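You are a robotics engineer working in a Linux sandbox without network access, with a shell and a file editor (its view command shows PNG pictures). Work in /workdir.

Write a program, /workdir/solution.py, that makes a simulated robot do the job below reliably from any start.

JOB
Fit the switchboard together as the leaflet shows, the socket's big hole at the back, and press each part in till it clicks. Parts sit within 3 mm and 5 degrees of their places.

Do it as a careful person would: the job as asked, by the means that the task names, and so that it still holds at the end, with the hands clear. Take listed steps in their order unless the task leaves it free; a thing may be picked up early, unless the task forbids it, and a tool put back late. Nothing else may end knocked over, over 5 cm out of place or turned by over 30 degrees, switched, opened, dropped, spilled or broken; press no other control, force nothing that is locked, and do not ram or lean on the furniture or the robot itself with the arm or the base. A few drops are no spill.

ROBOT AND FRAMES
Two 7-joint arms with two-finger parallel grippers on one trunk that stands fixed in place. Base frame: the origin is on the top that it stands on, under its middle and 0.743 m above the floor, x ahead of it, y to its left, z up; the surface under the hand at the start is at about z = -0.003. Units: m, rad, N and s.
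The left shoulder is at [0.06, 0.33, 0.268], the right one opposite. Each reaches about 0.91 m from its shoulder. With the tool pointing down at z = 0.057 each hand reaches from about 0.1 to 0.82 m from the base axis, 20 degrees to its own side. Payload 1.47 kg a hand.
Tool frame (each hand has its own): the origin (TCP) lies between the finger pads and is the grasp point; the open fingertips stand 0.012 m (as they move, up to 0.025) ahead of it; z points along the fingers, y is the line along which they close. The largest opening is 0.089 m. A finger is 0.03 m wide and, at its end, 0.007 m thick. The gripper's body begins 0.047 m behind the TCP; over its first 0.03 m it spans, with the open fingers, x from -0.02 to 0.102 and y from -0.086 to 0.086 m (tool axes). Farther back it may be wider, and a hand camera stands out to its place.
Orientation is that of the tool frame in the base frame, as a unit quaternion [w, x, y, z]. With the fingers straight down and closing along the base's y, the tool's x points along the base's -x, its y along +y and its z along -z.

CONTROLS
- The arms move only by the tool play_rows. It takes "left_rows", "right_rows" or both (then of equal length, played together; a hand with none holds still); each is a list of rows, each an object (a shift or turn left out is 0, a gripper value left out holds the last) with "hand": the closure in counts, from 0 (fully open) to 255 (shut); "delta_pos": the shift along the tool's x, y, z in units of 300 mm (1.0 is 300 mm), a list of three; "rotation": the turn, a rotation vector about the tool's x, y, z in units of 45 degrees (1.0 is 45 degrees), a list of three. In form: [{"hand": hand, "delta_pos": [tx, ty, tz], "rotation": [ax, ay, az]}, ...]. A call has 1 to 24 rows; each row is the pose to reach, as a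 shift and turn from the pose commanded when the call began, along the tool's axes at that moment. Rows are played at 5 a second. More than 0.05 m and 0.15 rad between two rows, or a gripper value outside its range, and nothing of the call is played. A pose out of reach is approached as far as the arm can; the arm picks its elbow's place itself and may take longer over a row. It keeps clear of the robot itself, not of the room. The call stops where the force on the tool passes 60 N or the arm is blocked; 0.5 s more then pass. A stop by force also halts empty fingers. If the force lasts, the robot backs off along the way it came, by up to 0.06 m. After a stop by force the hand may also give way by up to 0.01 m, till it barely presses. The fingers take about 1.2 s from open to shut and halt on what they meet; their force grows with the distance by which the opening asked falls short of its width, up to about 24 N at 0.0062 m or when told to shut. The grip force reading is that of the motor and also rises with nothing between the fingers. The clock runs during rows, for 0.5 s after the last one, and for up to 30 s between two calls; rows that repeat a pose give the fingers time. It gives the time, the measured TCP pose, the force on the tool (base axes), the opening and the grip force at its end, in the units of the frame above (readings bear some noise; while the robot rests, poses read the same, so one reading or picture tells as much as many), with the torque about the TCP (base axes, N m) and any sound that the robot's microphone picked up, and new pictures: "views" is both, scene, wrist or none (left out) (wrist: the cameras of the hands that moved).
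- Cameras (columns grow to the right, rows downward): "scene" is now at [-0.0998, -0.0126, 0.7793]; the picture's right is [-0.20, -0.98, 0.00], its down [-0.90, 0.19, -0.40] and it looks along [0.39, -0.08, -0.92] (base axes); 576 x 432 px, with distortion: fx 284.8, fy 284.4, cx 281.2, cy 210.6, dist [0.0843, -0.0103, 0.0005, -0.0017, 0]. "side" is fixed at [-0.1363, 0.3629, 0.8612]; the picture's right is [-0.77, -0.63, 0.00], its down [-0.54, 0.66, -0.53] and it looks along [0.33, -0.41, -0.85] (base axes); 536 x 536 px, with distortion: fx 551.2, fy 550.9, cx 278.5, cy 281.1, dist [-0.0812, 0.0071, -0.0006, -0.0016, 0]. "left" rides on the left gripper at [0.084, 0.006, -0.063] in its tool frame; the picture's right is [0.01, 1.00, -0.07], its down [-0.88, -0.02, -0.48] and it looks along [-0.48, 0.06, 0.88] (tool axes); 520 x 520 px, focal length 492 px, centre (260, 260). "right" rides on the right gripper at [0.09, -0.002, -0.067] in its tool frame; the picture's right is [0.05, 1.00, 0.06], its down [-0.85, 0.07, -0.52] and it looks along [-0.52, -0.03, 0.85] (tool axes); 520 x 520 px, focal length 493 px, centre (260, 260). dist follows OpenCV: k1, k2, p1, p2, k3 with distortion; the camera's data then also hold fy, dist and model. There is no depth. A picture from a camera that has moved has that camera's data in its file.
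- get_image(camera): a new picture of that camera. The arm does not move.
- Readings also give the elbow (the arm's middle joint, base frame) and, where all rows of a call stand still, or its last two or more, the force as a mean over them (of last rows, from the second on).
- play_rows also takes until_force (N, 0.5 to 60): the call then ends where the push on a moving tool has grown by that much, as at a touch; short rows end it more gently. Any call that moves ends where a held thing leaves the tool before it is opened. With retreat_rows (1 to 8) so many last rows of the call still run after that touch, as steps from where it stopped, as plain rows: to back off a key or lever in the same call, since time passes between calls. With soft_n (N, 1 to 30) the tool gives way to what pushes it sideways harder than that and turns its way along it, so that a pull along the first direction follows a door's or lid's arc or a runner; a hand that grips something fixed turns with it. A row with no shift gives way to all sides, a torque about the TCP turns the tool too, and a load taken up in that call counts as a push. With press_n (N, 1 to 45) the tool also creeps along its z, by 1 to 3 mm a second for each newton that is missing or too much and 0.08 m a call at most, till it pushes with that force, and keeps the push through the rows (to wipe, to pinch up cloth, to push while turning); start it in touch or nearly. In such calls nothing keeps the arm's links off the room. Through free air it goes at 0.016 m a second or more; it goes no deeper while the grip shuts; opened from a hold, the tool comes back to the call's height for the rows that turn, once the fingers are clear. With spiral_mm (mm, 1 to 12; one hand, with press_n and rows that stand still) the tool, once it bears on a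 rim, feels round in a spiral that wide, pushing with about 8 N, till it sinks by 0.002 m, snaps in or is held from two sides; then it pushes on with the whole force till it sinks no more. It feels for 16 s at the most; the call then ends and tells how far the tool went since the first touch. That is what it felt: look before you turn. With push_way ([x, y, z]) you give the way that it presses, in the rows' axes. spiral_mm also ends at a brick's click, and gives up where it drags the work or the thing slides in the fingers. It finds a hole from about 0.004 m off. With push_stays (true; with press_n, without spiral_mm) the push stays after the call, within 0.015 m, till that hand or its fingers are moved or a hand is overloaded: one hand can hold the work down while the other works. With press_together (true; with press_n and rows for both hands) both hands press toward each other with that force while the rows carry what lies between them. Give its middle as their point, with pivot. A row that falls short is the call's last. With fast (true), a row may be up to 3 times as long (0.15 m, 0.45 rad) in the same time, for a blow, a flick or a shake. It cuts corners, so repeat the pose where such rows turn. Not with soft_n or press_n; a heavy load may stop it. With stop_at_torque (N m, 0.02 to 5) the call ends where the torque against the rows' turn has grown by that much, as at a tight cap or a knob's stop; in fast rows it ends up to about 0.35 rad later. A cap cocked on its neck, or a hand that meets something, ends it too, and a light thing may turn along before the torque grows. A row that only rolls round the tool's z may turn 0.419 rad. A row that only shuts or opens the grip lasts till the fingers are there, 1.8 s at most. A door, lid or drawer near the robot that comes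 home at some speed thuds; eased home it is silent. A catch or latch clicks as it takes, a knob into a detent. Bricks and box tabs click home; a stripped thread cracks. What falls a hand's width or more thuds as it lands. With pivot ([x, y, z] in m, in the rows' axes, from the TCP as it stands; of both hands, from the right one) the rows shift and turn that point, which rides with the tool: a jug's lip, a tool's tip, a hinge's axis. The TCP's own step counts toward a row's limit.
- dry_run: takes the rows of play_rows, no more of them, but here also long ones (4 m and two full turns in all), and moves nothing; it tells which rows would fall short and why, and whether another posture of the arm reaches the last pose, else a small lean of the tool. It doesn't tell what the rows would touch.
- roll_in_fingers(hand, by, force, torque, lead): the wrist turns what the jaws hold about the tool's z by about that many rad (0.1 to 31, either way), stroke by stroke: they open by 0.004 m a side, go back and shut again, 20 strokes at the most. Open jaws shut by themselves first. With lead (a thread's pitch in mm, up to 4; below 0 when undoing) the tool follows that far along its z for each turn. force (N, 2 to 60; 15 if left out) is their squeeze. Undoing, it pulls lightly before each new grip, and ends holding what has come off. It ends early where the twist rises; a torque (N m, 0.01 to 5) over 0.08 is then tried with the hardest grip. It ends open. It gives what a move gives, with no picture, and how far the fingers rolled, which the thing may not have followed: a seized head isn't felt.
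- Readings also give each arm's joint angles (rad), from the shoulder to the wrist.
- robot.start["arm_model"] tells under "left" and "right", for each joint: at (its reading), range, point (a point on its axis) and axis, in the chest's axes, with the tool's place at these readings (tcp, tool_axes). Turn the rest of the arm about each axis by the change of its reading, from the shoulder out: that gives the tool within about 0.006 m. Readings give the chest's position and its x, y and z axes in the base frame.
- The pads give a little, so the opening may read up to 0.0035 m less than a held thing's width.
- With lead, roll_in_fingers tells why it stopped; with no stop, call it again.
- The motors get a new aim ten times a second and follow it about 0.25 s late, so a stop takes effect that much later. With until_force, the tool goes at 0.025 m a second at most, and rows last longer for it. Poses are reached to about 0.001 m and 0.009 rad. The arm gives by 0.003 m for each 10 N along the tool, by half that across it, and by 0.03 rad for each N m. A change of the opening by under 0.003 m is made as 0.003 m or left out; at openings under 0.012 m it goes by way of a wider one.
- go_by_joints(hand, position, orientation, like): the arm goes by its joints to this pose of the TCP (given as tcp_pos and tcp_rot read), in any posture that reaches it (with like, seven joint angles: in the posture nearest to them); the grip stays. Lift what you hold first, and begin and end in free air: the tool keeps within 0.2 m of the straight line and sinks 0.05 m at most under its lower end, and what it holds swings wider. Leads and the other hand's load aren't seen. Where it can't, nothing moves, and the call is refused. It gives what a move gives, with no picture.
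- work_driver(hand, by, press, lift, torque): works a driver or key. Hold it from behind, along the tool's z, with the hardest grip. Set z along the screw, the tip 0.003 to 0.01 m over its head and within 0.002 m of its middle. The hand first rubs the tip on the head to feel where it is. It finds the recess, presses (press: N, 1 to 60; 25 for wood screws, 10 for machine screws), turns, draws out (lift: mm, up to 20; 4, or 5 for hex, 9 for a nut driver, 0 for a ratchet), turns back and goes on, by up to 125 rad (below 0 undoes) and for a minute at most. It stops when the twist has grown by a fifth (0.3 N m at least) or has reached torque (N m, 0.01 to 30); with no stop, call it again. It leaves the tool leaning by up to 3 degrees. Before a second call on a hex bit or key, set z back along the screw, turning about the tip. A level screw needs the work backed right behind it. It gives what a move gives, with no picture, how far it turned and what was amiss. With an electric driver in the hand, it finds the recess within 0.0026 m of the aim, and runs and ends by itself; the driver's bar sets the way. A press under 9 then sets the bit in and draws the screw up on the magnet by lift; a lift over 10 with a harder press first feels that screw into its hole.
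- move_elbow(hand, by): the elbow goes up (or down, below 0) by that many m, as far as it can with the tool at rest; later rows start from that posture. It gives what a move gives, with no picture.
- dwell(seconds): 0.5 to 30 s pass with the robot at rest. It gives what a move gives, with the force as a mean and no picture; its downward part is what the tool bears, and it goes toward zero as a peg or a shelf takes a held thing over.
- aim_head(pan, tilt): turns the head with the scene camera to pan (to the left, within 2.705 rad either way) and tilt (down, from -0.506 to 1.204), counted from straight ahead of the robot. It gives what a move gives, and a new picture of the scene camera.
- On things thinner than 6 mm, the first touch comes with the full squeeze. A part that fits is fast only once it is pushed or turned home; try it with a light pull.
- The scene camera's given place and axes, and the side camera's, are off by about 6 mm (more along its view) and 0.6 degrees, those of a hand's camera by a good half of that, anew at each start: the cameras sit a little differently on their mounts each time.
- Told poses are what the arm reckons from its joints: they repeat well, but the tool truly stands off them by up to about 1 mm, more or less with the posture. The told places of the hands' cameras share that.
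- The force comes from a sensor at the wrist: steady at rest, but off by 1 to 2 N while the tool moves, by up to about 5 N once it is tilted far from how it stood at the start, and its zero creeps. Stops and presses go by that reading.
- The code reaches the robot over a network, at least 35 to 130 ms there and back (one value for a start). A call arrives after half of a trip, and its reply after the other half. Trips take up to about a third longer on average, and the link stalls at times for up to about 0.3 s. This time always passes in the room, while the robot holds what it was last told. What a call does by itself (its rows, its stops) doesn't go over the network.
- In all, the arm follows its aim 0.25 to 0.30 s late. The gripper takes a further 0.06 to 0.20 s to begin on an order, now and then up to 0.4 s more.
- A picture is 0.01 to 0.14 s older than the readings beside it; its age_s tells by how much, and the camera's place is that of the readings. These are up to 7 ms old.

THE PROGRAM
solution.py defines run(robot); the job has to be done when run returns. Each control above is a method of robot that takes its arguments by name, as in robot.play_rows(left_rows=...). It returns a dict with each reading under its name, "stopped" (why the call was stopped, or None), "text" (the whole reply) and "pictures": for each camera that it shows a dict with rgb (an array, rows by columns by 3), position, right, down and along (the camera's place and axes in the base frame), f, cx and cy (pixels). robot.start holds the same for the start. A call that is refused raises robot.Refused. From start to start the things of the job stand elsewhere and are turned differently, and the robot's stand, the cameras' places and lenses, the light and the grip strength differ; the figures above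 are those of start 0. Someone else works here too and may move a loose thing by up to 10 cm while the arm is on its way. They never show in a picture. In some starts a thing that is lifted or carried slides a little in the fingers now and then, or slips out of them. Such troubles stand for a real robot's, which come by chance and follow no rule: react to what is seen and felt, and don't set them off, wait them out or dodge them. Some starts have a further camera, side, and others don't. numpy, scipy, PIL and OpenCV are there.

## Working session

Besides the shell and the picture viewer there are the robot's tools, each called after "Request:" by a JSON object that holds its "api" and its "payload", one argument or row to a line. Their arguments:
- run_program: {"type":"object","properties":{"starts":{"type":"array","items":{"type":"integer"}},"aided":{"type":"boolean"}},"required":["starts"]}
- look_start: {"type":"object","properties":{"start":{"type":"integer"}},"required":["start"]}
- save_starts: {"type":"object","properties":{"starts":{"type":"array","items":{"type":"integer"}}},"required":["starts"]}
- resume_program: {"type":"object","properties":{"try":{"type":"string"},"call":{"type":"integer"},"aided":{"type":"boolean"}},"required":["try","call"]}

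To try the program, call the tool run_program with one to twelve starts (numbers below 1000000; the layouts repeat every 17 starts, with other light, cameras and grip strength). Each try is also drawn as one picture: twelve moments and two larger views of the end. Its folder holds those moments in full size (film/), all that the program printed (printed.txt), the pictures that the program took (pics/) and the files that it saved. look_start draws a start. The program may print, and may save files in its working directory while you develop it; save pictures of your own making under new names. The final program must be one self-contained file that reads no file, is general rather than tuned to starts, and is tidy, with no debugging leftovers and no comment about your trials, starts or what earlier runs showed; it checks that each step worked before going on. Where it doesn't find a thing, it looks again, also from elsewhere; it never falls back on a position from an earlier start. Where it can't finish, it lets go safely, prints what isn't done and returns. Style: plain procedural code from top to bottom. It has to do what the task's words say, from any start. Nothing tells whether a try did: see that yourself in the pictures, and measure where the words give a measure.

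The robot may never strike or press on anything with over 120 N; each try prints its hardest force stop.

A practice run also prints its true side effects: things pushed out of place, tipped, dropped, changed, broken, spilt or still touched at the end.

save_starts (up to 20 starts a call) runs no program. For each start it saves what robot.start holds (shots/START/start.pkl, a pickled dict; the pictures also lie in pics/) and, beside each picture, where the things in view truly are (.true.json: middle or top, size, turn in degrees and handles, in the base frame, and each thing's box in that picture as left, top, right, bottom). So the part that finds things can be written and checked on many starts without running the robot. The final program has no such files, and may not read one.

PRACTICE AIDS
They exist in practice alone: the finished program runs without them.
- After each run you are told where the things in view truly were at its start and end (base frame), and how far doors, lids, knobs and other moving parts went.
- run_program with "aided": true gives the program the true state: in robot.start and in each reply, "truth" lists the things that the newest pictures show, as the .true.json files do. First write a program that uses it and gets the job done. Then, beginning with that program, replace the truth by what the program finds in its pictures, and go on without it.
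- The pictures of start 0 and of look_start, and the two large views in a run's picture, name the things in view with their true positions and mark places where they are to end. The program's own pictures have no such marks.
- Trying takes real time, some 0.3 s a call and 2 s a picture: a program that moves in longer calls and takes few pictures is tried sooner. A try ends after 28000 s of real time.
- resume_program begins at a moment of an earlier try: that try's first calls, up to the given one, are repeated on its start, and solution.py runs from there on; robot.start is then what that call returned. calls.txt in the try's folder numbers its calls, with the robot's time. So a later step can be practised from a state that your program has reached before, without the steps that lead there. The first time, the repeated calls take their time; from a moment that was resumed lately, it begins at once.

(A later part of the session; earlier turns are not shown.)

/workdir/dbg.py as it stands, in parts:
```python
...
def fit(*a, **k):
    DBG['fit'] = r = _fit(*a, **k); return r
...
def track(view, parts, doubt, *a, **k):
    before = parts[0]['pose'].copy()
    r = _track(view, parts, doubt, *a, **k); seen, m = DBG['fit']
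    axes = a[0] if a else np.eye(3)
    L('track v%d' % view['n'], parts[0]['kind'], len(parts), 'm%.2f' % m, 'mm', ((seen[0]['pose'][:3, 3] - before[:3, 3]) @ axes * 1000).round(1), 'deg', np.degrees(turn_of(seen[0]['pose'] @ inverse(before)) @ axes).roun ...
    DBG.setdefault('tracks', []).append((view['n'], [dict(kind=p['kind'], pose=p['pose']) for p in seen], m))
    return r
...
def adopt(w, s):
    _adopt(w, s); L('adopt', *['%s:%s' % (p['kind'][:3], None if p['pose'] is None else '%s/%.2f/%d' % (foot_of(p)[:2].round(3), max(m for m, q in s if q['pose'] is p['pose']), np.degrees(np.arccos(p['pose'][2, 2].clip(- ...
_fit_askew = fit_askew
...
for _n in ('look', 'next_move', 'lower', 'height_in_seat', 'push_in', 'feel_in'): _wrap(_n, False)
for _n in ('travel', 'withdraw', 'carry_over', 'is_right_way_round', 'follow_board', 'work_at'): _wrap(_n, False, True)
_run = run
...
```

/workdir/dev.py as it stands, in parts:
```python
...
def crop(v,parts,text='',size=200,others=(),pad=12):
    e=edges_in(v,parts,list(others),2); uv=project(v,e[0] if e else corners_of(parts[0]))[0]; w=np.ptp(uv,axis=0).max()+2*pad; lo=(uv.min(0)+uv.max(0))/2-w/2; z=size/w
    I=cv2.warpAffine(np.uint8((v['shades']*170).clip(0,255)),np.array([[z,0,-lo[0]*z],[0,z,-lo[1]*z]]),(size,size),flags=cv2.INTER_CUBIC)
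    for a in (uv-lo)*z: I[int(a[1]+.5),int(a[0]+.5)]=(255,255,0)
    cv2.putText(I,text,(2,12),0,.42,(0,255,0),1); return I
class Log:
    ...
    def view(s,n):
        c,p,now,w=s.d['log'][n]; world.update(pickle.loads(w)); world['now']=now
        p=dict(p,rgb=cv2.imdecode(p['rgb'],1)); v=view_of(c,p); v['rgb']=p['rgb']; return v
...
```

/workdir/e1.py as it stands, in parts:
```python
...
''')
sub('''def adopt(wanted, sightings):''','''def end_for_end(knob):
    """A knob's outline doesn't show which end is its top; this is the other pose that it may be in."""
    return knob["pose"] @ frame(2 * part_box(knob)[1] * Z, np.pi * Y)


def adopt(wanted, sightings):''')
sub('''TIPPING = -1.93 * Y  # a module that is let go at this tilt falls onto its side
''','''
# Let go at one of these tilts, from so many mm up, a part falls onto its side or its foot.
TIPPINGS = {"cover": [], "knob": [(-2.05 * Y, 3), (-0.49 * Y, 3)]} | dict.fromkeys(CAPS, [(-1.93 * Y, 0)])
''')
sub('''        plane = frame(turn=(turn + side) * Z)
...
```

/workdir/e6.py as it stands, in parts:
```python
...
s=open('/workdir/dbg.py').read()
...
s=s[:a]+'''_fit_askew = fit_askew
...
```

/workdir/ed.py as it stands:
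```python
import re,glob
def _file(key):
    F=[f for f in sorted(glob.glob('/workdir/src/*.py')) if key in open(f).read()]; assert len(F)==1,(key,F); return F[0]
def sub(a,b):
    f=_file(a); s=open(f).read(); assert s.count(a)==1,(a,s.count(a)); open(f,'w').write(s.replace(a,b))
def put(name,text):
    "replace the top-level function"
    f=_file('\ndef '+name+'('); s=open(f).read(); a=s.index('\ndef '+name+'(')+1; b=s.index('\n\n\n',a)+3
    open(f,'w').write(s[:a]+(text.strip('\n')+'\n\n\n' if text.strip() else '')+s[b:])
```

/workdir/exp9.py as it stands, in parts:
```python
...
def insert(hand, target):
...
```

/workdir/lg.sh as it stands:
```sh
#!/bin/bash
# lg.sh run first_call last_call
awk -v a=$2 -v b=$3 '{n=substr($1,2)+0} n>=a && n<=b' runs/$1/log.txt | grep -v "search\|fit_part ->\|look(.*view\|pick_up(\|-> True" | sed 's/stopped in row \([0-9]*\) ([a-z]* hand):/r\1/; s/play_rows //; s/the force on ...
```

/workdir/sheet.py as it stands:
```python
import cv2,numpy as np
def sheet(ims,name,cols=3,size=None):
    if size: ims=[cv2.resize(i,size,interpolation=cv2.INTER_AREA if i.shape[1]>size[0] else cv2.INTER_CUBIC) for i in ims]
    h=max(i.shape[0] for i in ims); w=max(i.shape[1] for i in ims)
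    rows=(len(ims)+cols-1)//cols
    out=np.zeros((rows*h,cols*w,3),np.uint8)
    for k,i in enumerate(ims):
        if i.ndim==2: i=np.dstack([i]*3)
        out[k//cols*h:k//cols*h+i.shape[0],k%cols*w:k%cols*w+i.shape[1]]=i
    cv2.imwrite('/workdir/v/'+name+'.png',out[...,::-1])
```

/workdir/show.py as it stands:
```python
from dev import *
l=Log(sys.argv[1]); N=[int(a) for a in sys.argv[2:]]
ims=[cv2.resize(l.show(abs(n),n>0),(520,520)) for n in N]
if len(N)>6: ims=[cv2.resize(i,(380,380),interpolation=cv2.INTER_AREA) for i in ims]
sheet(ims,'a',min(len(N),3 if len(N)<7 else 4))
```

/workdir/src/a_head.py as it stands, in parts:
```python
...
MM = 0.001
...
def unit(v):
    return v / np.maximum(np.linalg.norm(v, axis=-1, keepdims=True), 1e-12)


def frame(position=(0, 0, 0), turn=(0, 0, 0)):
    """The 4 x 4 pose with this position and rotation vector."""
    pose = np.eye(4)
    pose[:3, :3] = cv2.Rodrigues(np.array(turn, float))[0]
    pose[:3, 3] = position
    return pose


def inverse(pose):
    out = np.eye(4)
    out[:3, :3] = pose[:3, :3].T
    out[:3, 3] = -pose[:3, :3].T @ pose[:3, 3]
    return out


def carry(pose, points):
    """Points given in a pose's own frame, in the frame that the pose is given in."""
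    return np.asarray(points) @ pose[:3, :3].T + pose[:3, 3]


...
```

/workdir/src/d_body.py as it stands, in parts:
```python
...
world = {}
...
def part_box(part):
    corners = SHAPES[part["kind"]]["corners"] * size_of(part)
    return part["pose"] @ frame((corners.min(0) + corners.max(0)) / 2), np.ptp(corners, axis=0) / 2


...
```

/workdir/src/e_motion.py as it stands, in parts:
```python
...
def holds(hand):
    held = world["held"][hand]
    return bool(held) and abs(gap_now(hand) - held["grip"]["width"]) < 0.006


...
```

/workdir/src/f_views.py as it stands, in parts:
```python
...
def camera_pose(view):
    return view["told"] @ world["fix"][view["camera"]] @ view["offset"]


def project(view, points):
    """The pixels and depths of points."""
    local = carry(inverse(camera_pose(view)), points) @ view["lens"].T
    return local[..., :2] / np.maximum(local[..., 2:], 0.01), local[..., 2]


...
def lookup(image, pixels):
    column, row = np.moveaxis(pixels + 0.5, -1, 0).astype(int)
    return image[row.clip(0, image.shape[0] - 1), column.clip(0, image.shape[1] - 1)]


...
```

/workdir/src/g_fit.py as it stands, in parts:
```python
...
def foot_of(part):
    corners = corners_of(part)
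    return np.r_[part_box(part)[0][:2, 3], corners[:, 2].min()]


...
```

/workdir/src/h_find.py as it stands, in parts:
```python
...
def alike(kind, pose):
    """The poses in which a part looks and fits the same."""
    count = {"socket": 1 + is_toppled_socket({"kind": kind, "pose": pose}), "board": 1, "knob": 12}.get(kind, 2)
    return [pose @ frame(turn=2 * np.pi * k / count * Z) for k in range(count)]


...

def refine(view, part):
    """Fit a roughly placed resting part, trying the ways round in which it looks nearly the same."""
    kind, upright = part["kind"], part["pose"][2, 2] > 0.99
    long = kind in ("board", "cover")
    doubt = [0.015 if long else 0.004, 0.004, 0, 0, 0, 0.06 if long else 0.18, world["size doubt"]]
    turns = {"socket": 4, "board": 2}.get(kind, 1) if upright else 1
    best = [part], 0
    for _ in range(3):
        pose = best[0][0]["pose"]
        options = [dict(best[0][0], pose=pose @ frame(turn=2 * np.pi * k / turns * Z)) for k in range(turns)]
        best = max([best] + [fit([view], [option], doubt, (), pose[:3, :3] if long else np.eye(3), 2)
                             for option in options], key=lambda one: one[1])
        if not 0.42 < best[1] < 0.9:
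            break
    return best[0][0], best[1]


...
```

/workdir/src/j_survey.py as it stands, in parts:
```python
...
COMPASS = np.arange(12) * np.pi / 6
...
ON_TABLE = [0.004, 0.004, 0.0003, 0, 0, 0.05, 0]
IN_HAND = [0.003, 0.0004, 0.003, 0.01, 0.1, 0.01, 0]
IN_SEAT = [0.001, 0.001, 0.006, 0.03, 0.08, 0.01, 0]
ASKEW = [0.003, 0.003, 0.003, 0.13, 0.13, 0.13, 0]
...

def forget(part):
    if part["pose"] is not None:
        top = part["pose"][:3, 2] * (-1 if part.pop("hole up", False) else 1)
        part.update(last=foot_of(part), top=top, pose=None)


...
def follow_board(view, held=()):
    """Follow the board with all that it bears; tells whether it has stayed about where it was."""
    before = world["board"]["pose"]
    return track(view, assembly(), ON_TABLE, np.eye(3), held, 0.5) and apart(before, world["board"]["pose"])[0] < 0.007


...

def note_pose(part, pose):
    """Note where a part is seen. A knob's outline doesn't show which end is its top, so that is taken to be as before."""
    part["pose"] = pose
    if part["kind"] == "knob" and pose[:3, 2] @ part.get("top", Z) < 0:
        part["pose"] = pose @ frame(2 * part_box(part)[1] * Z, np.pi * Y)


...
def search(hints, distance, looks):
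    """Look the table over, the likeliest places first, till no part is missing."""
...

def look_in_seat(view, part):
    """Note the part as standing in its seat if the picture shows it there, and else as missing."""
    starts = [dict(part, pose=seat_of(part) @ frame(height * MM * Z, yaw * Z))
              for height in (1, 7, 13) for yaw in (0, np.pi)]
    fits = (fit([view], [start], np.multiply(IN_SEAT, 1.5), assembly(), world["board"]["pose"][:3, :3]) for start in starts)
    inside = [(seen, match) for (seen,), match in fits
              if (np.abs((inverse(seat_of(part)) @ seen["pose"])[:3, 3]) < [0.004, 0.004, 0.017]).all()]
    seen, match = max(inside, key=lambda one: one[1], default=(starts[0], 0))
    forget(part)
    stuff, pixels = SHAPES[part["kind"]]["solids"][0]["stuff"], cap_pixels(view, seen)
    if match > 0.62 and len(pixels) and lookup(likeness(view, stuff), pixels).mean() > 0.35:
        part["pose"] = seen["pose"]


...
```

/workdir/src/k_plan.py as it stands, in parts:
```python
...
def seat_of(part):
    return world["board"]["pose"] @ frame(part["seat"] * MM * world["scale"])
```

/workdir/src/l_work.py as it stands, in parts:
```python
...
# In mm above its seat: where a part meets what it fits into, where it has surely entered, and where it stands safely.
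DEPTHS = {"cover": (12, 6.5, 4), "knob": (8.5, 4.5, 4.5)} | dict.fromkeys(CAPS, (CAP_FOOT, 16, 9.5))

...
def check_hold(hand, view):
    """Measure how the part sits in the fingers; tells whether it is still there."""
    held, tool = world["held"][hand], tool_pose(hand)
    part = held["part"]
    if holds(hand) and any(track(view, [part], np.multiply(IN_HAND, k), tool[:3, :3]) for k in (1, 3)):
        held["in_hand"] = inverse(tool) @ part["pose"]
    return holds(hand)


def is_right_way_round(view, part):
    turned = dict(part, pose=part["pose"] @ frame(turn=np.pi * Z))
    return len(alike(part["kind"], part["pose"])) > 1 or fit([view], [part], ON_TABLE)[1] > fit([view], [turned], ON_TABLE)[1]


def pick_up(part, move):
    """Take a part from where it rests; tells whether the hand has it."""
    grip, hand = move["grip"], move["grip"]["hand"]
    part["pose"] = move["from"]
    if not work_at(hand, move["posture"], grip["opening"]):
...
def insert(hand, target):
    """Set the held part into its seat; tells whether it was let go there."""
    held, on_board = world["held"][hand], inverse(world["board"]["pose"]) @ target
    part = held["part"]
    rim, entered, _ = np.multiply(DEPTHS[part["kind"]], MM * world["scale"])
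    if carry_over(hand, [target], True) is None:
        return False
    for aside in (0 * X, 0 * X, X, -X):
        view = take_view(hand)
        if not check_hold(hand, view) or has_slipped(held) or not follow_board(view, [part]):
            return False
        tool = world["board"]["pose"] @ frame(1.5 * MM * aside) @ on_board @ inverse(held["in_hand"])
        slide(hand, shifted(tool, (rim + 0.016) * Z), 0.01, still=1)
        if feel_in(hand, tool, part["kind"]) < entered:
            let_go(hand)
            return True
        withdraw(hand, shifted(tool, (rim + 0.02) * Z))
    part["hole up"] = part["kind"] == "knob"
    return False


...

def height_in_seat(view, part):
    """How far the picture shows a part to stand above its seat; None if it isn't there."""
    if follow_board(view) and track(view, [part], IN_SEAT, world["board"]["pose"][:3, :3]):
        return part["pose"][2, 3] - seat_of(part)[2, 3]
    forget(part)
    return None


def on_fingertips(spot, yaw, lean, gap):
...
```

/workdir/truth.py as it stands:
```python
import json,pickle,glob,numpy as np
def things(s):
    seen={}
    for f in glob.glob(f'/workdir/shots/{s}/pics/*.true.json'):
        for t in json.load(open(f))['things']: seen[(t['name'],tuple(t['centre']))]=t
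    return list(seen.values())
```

```bash
cd /workdir && grep -h "passed its limit" runs/022_start{6,9}/log.txt | sed 's/  */ /g' | cut -c1-200; grep -c "the force on the t" runs/022_start6/log.txt; ./lg.sh 022_start6 508 558 200 | grep -v "look\|find_board"; ./lg.sh 022_start9 458 476 170
```

```text
[755 1509] ! play_rows {'until_force': 50} stopped in row 3 (right hand): the force on the to [0.3007, -0.1791, 0.0741] [-2.3, 0.4, 7.0] 0.0051 ol passed its limit at 61 N (the readings are from after
[765 1531] ! play_rows {'until_force': 50} stopped in row 12 (right hand): the force on the t [0.3014, -0.1788, 0.0736] [0.2, -0.3, 0.8] 0.0 ool passed its limit at 61 N (the readings are from after t
[1032 2193] ! play_rows {'until_force': 50} stopped in row 5 (right hand): the force on the to [0.3298, -0.2, 0.0737] [0.4, -0.3, 1.3] 0.0 ol passed its limit at 63 N (the readings are from after the 
[1042 2215] ! play_rows {'until_force': 50} stopped in row 14 (right hand): the force on the t [0.3321, -0.2005, 0.0735] [1.4, 0.0, 1.3] 0.0 ool passed its limit at 64 N (the readings are from after t
[1051 2234] ! play_rows {'until_force': 38} stopped in row 15 (right hand): the force on the t [0.3299, -0.2001, 0.0591] [-1.1, -0.5, 5.1] 0.0 ool passed its limit at 100 N (the readings are from afte
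[191 386] ! play_rows {'until_force': 50} stopped in row 16 (right hand): the force on the t snap [0.4036, -0.34, 0.0651] [1.9, -0.7, 3.3] 0.0163 ool passed its limit at 86 N (the readings are from af
36
[514 948] track v82 knob 1 m0.86 mm [-0.5 0.1 -0.3] deg [-0. -0. -0.1] 
[516 953] lower(right, [ 0.3296 -0.1586 0.0226]) -> 0.0001
[518 956] set_down(right, [ 0.33 -0.3 -0.001])
[522 962] track v83 knob 1 m0.84 mm [-0.8 0.3 0.1] deg [ 0.1 -0.8 0.2] 
[524 967] lower(right, [ 0.3403 -0.3059 0.0227], 4) -> -0.0000
[530 974] adopt kno:None
[533 978] adopt kno:None
[536 981] adopt kno:[ 0.329 -0.298]/0.61/0
[536 981] next_move(knob, [ 0.2641 -0.1923 0.0351]) -> move(right n1 w18 lean 0/0 to [ 0.264 -0.192])
[540 989] track v87 knob 1 m0.87 mm [-0. -0.2 -0.1] deg [ 0. 0. -0.2] 
[542 994] lower(right, [ 0.3287 -0.2984 0.0188]) -> -0.0004
[544 998] insert(right, [ 0.2641 -0.1923 0.0351])
[547 1002] track v88 knob 1 m0.90 mm [-2.1 -0. 1.4] deg [-0.1 -1.7 -0. ] 
[547 1002] track v88 board 7 m0.67 mm [-0.4 -0.4 -0.1] deg [0. 0. 0.2] 
[549 1008] ! {'uf': 5} r13 F [0.2634, -0.1944, 0.0679] [-0.7, -0.1, 0.6] 0.0179 
[549 1008] lower(right, [ 0.2631 -0.1942 0.0633]) -> 0.0046
[550 1026] ! {'press_n': 9, 'spiral_mm': 3} [0.2643, -0.1963, 0.0675] [1.8, 1.7, 7.1] 0.0179 
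[550 1026] feel_in(right, [ 0.2631 -0.1942 0.0633], knob) -> 0.0042
[552 1030] press_home(knob, 6)
[556 1033] track v89 board 7 m0.78 mm [ 7.4 -2. -0. ] deg [0. 0. 2.9] 
[556 1033] follow_board(view89) -> False
[556 1033] height_in_seat(view89, knob) -> None
[556 1033] press_home -> False
[458 854] lower(right, [ 0.3233 -0.1568 0.0207]) -> 0.0000
[460 857] insert(right, [ 0.3895 -0.2711 0.0385])
[463 861] track v71 knob 1 m0.84 mm [-2. -0.2 1. ] deg [-0. -1.3 0. ] 
[463 861] track v71 board 7 m0.74 mm [ 0.2 0.2 -0.2] deg [0. 0. 0.] 
[465 867] ! {'uf': 5} r12 F [0.3904, -0.2694, 0.0743] [-0.1, 0.5, 0.5] 0.0192 
[465 867] lower(right, [ 0.3899 -0.2699 0.0664]) -> 0.0079
[466 884] ! {'press_n': 9, 'spiral_mm': 3} [0.3877, -0.2684, 0.0724] [-0.3, -2.1, 8.0] 0.0192 
[466 884] feel_in(right, [ 0.3899 -0.2699 0.0664], knob) -> 0.0060
[469 886] track v72 knob 1 m0.84 mm [-0.7 -0. -2.1] deg [-0. -4.1 0. ] 
[469 886] track v72 board 7 m0.72 mm [-0. -0.4 -0.3] deg [ 0. 0. -0.] 
[471 892] ! {'uf': 5} r11 F [0.39, -0.2711, 0.0725] [-0.3, 0.6, 0.9] 0.0192 
[471 892] lower(right, [ 0.3896 -0.2712 0.0643]) -> 0.0082
[472 909] ! {'press_n': 9, 'spiral_mm': 3} [0.391, -0.2737, 0.072] [2.2, 1.7, 6.1] 0.0189 
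[472 909] feel_in(right, [ 0.3896 -0.2712 0.0643], knob) -> 0.0077
[475 911] track v73 knob 1 m0.82 mm [ 0. -0. -1.2] deg [ 0. -3.3 0. ] 
[475 911] insert -> False
[475 911] set_down(right, [ 0.33 -0.16 -0.0066], [ 0.33 -0.16 -0.0066], [ 0.33 -0.16 -0.0066])
```

```bash
cd /workdir && cat > t31.py <<'E'
import re,glob,sys,collections
R=collections.defaultdict(list)
for d in sorted(glob.glob('runs/017_start*')+glob.glob('runs/022_start*')):
    on=0
    for l in open(d+'/log.txt'):
        if 'pick_up -> True' in l: on=1
        m=re.search(r'track (v\d+) ([a-z ]+) 1 m([\d.]+) mm \[(.*?)\] deg \[(.*?)\]',l)
        if 'TOSS' in l or 'False' in l: on=0
        if on and m:
            a=list(map(float,m[4].split())); b=list(map(float,m[5].split())); on=0
            R[m[2]].append((d[5:].replace('_start','/')+m[1],a[0],a[2],b[1]))
for k,v in R.items():
    small=[x for x in v if abs(x[1])<1 and abs(x[2])<1]
    print(k,len(v),'small',len(small),' '.join('%s(%.1f,%.1f,%.0f)'%((x[0] if k=='knob' else '',)+x[1:]) for x in v if x not in small))
E
python t31.py
```

```text
socket 25 small 22 (-1.5,1.4,-1) (0.2,2.4,-0) (-0.0,-1.5,-2)
switch 59 small 43 (0.3,4.0,5) (0.5,-1.1,1) (0.3,1.2,-0) (-4.3,5.0,-6) (-0.1,1.0,-1) (-0.3,2.1,-2) (-5.4,3.7,-4) (-0.5,2.2,-1) (0.1,2.5,3) (-0.1,2.2,4) (-0.4,1.1,-2) (-3.9,6.7,-6) (-2.1,2.8,-0) (0.3,2.0,2) (-1.8,4.2,3) (-1.5,1.0,-2)
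pilot light 30 small 15 (-1.9,4.4,4) (-0.4,2.1,-3) (-0.6,1.2,-0) (0.3,1.1,0) (-4.3,4.3,1) (1.1,-0.9,1) (-2.5,5.2,3) (-0.9,5.0,5) (-2.8,3.1,-5) (-1.6,1.2,1) (-0.2,1.4,0) (-1.1,-0.1,-1) (-0.9,4.9,6) (1.2,0.6,1) (-1.3,0.5,-0)
dimmer 20 small 10 (-1.4,0.9,-1) (-2.2,2.3,0) (-2.5,1.8,-5) (1.2,-0.4,0) (-1.2,3.5,3) (-1.2,0.7,0) (-0.3,1.0,0) (-0.1,1.0,1) (-2.1,1.1,-3) (-1.4,3.3,3)
cover 22 small 13 (-1.0,0.2,0) (1.1,1.3,0) (-2.7,0.3,1) (-2.5,0.6,1) (-1.9,-0.2,1) (-2.5,0.4,1) (-0.3,4.7,0) (-0.4,1.0,0) (-1.2,0.1,0)
knob 35 small 6 017/0v54(-0.6,1.1,4) 017/13v60(-0.8,1.9,4) 017/15v52(-1.6,1.7,-2) 017/2v64(-1.8,0.9,3) 017/6v56(-1.8,1.1,3) 017/7v93(-0.5,1.5,3) 017/8v113(-1.0,2.4,4) 022/11v104(-0.0,1.1,4) 022/14v78(-1.7,-2.8,3) 022/16v128(2.7,-2.1,2) 022/6v88(-2.1,1.4,-2) 022/6v102(-1.4,1.5,-1) 022/6v109(-2.6,1.5,-2) 022/6v128(-5.6,1.6,-1) 022/6v133(-2.2,1.3,-2) 022/6v154(-6.4,5.1,5) 022/6v159(-1.5,1.8,-2) 022/6v178(-5.3,1.7,-1) 022/6v183(-1.8,1.0,-2) 022/6v202(-2.1,1.1,-0) 022/6v210(-2.5,2.2,-2) 022/9v68(-2.2,1.7,1) 022/9v71(-2.0,1.0,-1) 022/9v78(-1.6,1.3,-1) 022/9v85(-1.6,1.3,-2) 022/9v92(-1.7,1.5,-1) 022/9v102(-1.7,1.4,-2) 022/9v110(-1.6,1.2,-1) 022/9v121(-1.4,1.4,4)
```

```bash
cd /workdir && grep -B4 "feel_in.*cover" runs/022_start*/log.txt | grep "lower\|feel_in\|spiral" | sed 's/runs.022_//; s/.log.txt//; s/  */ /g; s/play_rows//' | cut -c1-130 | head -24; awk '/fit_part\(cover/{p=1} /fit_part\(knob/{p=0} p' runs/017_start8/log.txt | grep "track\|next_move\|lower" | sed 's/  */ /g' | cut -c1-100 | head -12;  awk '/fit_part\(cover/{p=1} /fit_part\(knob/{p=0} p' runs/017_start8/log.txt | grep "track\|next_move\|lower" | sed 's/  */ /g' | cut -c1-100 | tail -17 | head -12
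```

```text
start11-[530 1026] lower(right, [ 0.2301 -0.184 0.0548]) -> 0.0006
start11:[530 1026] feel_in(right, [ 0.2301 -0.184 0.0548], cover) -> 0.0006
start14-[427 850] lower(right, [ 0.162 -0.0728 0.0518]) -> 0.0007
start14:[427 850] feel_in(right, [ 0.162 -0.0728 0.0518], cover) -> 0.0007
start16-[665 1261] lower(right, [0.1901 0.0939 0.0459]) -> 0.0099
start16-[666 1267] !  {'press_n': 9, 'spiral_mm': 3} stopped in row 2 (right hand): it sank and bears again, or is held from two s
start16:[666 1267] feel_in(right, [0.1901 0.0939 0.0459], cover) -> 0.0015
start6-[462 860] lower(right, [ 0.2532 -0.1339 0.0485]) -> 0.0007
start6:[462 860] feel_in(right, [ 0.2532 -0.1339 0.0485], cover) -> 0.0007
start9-[384 727] lower(right, [ 0.404 -0.3666 0.0512]) -> 0.0008
start9:[384 727] feel_in(right, [ 0.404 -0.3666 0.0512], cover) -> 0.0008
[474 844] next_move(cover, [ 0.149 -0.032 0.0235]) -> move(right n1 w57 lean 0/0 to [ 0.149 -0.032])
[481 856] track v81 cover 1 m0.81 mm [-0.9 0.1 0.1] deg [0. 0. 0.2] 
[483 862] lower(right, [ 0.3303 -0.1374 0.0146]) -> 0.0001
[488 869] track v82 cover 1 m0.88 mm [-2.7 -0.3 0.3] deg [-0.5 0.9 -0.1] 
[488 869] track v82 board 6 m0.72 mm [-0.1 -0.6 0.3] deg [0. 0. 0.1] 
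[490 875] lower(right, [ 0.1413 -0.0634 0.048 ]) -> 0.0103
[493 877] track v83 cover 1 m0.85 mm [ 0.4 -0.2 0. ] deg [-0.3 -0. 0. ] 
[493 877] track v83 board 6 m0.68 mm [-0.1 -0.1 -0.1] deg [ 0. 0. -0.1] 
[495 882] lower(right, [ 0.1414 -0.0639 0.048 ]) -> 0.0106
[498 884] track v84 cover 1 m0.87 mm [0. 0.2 0.3] deg [-0.1 0.1 -0. ] 
[498 884] track v84 board 6 m0.69 mm [ 0. 0.1 -0.2] deg [0. 0. 0.] 
[500 890] lower(right, [ 0.1408 -0.0651 0.0482]) -> 0.0091
[609 1067] next_move(cover, [ 0.1494 -0.0306 0.0243]) -> move(right n1 w57 lean 0/0 to [ 0.149 -0.03
[613 1073] track v105 cover 1 m0.79 mm [1.2 1.5 0. ] deg [0. 0. 0.3] 
[615 1078] lower(right, [ 0.2504 -0.1118 0.0145]) -> 0.0003
[620 1084] track v106 cover 1 m0.89 mm [-2.5 -0.7 0.4] deg [-0.5 0.9 -0.1] 
[620 1084] track v106 board 6 m0.72 mm [-0.4 -2. -0.5] deg [0. 0. 0.3] 
[622 1090] lower(right, [ 0.1416 -0.0635 0.0486]) -> 0.0099
[625 1092] track v107 cover 1 m0.86 mm [0.2 0.5 0.1] deg [-0.1 -0. 0. ] 
[625 1092] track v107 board 6 m0.68 mm [-0.1 -0.3 -0.4] deg [ 0. 0. -0.] 
[627 1097] lower(right, [ 0.1411 -0.0637 0.0484]) -> 0.0109
[630 1099] track v108 cover 1 m0.86 mm [ 0.1 -0.2 -0.3] deg [-0.1 0.1 -0. ] 
[630 1099] track v108 board 6 m0.70 mm [-0.1 0. -0.1] deg [0. 0. 0.1] 
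[632 1106] lower(right, [ 0.1408 -0.0652 0.0481]) -> 0.0011
```

```bash
cd /workdir && export OMP_NUM_THREADS=1 && ./lg.sh 022_start6 738 769 130 | grep "track\|feel\|height" | head -14; cat > t32.py <<'E'
from dev import *
rows=[]
for d in sorted(glob.glob('runs/017_start*')+glob.glob('runs/02[02]_start*')):
    l=Log(d[5:]); T=[t for t in l.d['tracks'] if t[1][0]['kind']=='knob' and t[2]>.7]
    for n,P,m in T[-14:]:
        v=l.view(n); p=P[0]; eye=camera_pose(v)[:3,3]; loc=carry(inverse(part_box(p)[0]),eye); f=unit(loc)[2]
        if abs(f)<.45: continue
        g=np.mgrid[-5:6,-5:6].reshape(2,-1).T*MM; pts=carry(part_box(p)[0],np.insert(g,2,np.sign(f)*part_box(p)[1][2],axis=1)); uv=project(v,pts)[0]
        s=lookup(v['tint'][...,0],uv); rows.append((s.std(),np.linalg.norm(loc),crop(v,[p],'%.2f'%s.std(),64,pad=3)))
rows.sort(key=lambda r:-r[0]); print(len(rows)); sheet([r[2] for r in rows[:64]],'a',16)
E
python t32.py; python show.py 022_start6 133 134 135 >/dev/null; cp v/a.png v/b.png; python t32.py; python -c "
import cv2,numpy as np
a,b=cv2.imread('v/a.png'),cv2.imread('v/b.png'); b=cv2.resize(b,(a.shape[1],b.shape[0]*a.shape[1]//b.shape[1]),interpolation=cv2.INTER_AREA); cv2.imwrite('v/a.png',np.vstack([a,b]))"
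```

```text
[740 1462] track v133 knob 1 m0.86 mm [-2.2 0.1 1.3] deg [ 0. -1.7 -0. ] 
[740 1462] track v133 board 7 m0.68 mm [-0.1 -0.7 -0.4] deg [0. 0. 0.2] 
[743 1486] feel_in(right, [ 0.2895 -0.1883 0.0636], knob) -> 0.0032
[749 1494] track v134 board 7 m0.79 mm [4.5 4.7 0.1] deg [0. 0. 2.7] 
[749 1494] track v134 knob 1 m0.77 mm [ 0.1 -1.5 -4.5] deg [ 1.4 1.2 -0. ] 
[749 1494] height_in_seat(view134, knob) -> -0.0018
[759 1514] track v135 board 7 m0.78 mm [ 1.1 0.8 -0.1] deg [0. 0. 0.3] 
[759 1514] track v135 knob 1 m0.77 mm [-0. 1.2 0.9] deg [-1.7 0.7 0. ] 
[759 1514] height_in_seat(view135, knob) -> -0.0007
[769 1536] track v136 board 7 m0.77 mm [ 4.1 2.4 -0.1] deg [0. 0. 0.5] 
[769 1536] track v136 knob 1 m0.38 mm [-0.1 -0.5 -2.5] deg [0.3 1. 0. ] FAIL
[769 1536] height_in_seat(view136, knob) -> None
167
167
```

View /workdir/v/a.png

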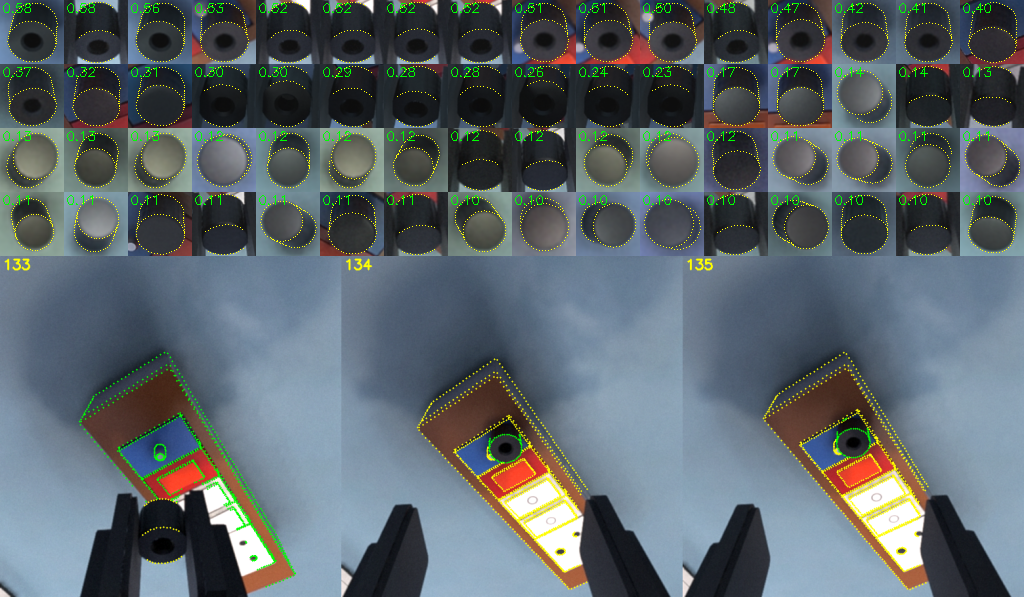

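```bash
cd /workdir && export OMP_NUM_THREADS=1 && python - <<'E'
from ed import *
sub('''def refine(view, part):''','''def shows_wrong_end(view, knob):
    """Whether the end of a knob that faces the camera is the other one: the top is plain, the foot has a hole."""
    middle, half = part_box(knob)
    facing = unit(carry(inverse(middle), camera_pose(view)[:3, 3]))[2]
    rings = np.multiply.outer([0.002, 0.0065], np.c_[np.cos(COMPASS), np.sin(COMPASS), 0 * COMPASS])
    shades = lookup(view["shades"], project(view, carry(middle, rings + np.sign(facing) * half * Z))[0])
    inner, outer = np.median(shades.sum(2), axis=1)
    return abs(facing) > 0.5 and (inner < 0.78 * outer) == (facing > 0)


def refine(view, part):''')
put('is_right_way_round','''
def is_right_way_round(view, part):
    """Whether a close picture bears out which way round the part was thought to be."""
    if part["kind"] == "knob" and shows_wrong_end(view, part):
        part["pose"] = end_for_end(part)
        return False
    turned = dict(part, pose=part["pose"] @ frame(turn=np.pi * Z))
    return len(alike(part["kind"], part["pose"])) > 1 or fit([view], [part], ON_TABLE)[1] > fit([view], [turned], ON_TABLE)[1]
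''')
put('note_pose','''
def end_for_end(knob):
    return knob["pose"] @ frame(2 * part_box(knob)[1] * Z, np.pi * Y)


def note_pose(part, pose):
    """Note where a part is seen. A knob's outline doesn't show which end is its top, so that is taken to be as before."""
    part["pose"] = pose
    if part["kind"] == "knob" and pose[:3, 2] @ part.get("top", Z) < 0:
        part["pose"] = end_for_end(part)
''')
put('forget','''
def forget(part):
    if part["pose"] is not None:
        part.update(last=foot_of(part), top=part["pose"][:3, 2], pose=None)
''')
sub('''    part["hole up"] = part["kind"] == "knob"
''','')
sub('''    part = held["part"]
    if holds(hand) and any(track(view, [part], np.multiply(IN_HAND, k), tool[:3, :3]) for k in (1, 3)):''','''    part = held["part"]
    doubt, axes = (KNOB_IN_HAND, part["pose"][:3, :3]) if part["kind"] == "knob" else (IN_HAND, tool[:3, :3])
    if holds(hand) and (track(view, [part], doubt, axes) or track(view, [part], np.multiply(IN_HAND, 3), axes)):''')
sub('''IN_SEAT = [''','''KNOB_IN_HAND = [0.0001, 0.0004, 0.003, 0.01, 0.02, 0, 0]
IN_SEAT = [''')
sub('"knob": (8.5, 4.5, 4.5)','"knob": (8.5, 4, 4)')
put('height_in_seat','''
def height_in_seat(view, part):
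    """How far the picture shows a part to stand above its seat; None if it isn't there."""
    if follow_board(view) and track(view, [part], IN_SEAT, world["board"]["pose"][:3, :3]) and is_over_seat(part):
        return part["pose"][2, 3] - seat_of(part)[2, 3]
    forget(part)
    return None
''')
sub('''    inside = [(seen, match) for (seen,), match in fits
              if (np.abs((inverse(seat_of(part)) @ seen["pose"])[:3, 3]) < [0.004, 0.004, 0.017]).all()]
''','''    inside = [(seen, match) for (seen,), match in fits if is_over_seat(seen)]
''')
sub('''def look_in_seat(view, part):''','''def is_over_seat(part):
    return (np.abs(carry(inverse(seat_of(part)), part["pose"][:3, 3])) < [0.004, 0.004, 0.018]).all()


def look_in_seat(view, part):''')
s=open('dbg.py').read(); open('dbg.py','w').write(s.replace("max(m for m, q in s if q['pose'] is p['pose'])","max((m for m, q in s if q['pose'] is p['pose']), default=0)"))
E
cat > t33.py <<'E'
from dev import *
for d in sorted(glob.glob('runs/017_start*')+glob.glob('runs/02[02]_start*')):
    l=Log(d[5:]); T=[t for t in l.d['tracks'] if t[1][0]['kind']=='knob' and t[2]>.7]
    print(d[5:],''.join('.W'[int(shows_wrong_end(l.view(n),P[0]))] for n,P,m in T[-14:]),end=' ')
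E
python t33.py; echo; ./lg.sh 022_start12 312 410 100 | grep "adopt\|track" | grep -v "None" | head; grep "look(" runs/022_start12/log.txt | tail -30 | sed 's/.*look(\[//; s/\].*view/v/; s/  */ /g' | tr '\n' ';'
```

```text
017_start0 .... 017_start1 ....... 017_start10 ......... 017_start13 ...... 017_start15 ....... 017_start16 ......... 017_start2 .... 017_start3 .. 017_start6 ......... 017_start7 ... 017_start8 ....... 017_start9 ...... 020_start11 .. 020_start12 ........ 020_start14 ..... 022_start11 .............. 022_start12 ............. 022_start14 .......... 022_start16 .............. 022_start6 WWWWWWWWWWWWWW 022_start9 WWWWWWWWWW.... 
[319 605] track v59 board 4 m0.90 mm [-0. -0. 0.1] deg [ 0. 0. -0.] 
[322 610] track v60 knob 1 m0.98 mm [ 0.8 0.2 -0. ] deg [ 0. 0. -0.2] 
[325 614] track v61 cover 1 m0.87 mm [ 0.5 -0.2 0.4] deg [0. 0. 0.1] 
[328 618] track v62 knob 1 m0.96 mm [ 0.2 -0.1 -0. ] deg [0. 0. 0.] 
[385 785] track v82 cover 1 m0.95 mm [-0.8 0.1 0.1] deg [ 0. 0. -0.1] 
[385 785] track v82 knob 1 m0.97 mm [-0.7 0.4 -0. ] deg [ 0. 0. -0.1] 
[388 790] track v83 dimmer 1 m0.87 mm [ 0.3 0.8 -0. ] deg [-0. -0. 0.5] 
[388 790] track v83 knob 1 m0.99 mm [-0. -0. -0.] deg [0. 0. 0.] 
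[391 795] track v84 knob 1 m0.96 mm [ 0.1 0.2 -0. ] deg [0. 0. 0.2] 
[395 803] track v85 dimmer 1 m0.86 mm [ 0.5 -1.1 -0. ] deg [0. 0. 0.2] 
 0.16 -0.07 -0.004v60; 0.3 -0.07 -0.004v61; 0.04 0.01 -0.004], 0.3000, [4]) -> None; 0.08 0.07 -0.004v62; 0. -0.07 -0.004v63; 0.166 -0.074 0.085v64; 0.166 -0.074 0.085v65; 0.166 -0.074 0.085v66; 0.166 -0.074 0.085v67; 0.166 -0.074 0.085v68; 0.191 -0.017 -0.004v69; 0.191 -0.017 -0.004v70; 0.191 -0.017 -0.004v71; 0.191 -0.017 -0.004v72; 0.191 -0.017 -0.004v73; 0.333 -0.01 -0.004v74; 0.333 -0.01 -0.004v75; 0.333 -0.01 -0.004v76; 0.333 -0.01 -0.004v77; 0.333 -0.01 -0.004v78; 0.2 -0.07 -0.004v82; 0.3 0.13 -0.004v83; 0.02 -0.05 -0.004v84; 0.02 0.03 -0.004], 0.4000, [4]) -> None;-0.02 -0.01 -0.004], 0.4000, [4]) -> None;-0.02 0.07 -0.004v85; 0.06 -0.01 -0.004v86; 0.4 -0.19 -0.004v87; 0.08 -0.31 -0.004], 0.4000, [4]) -> None; 0.02 -0.29 -0.004v88;
```

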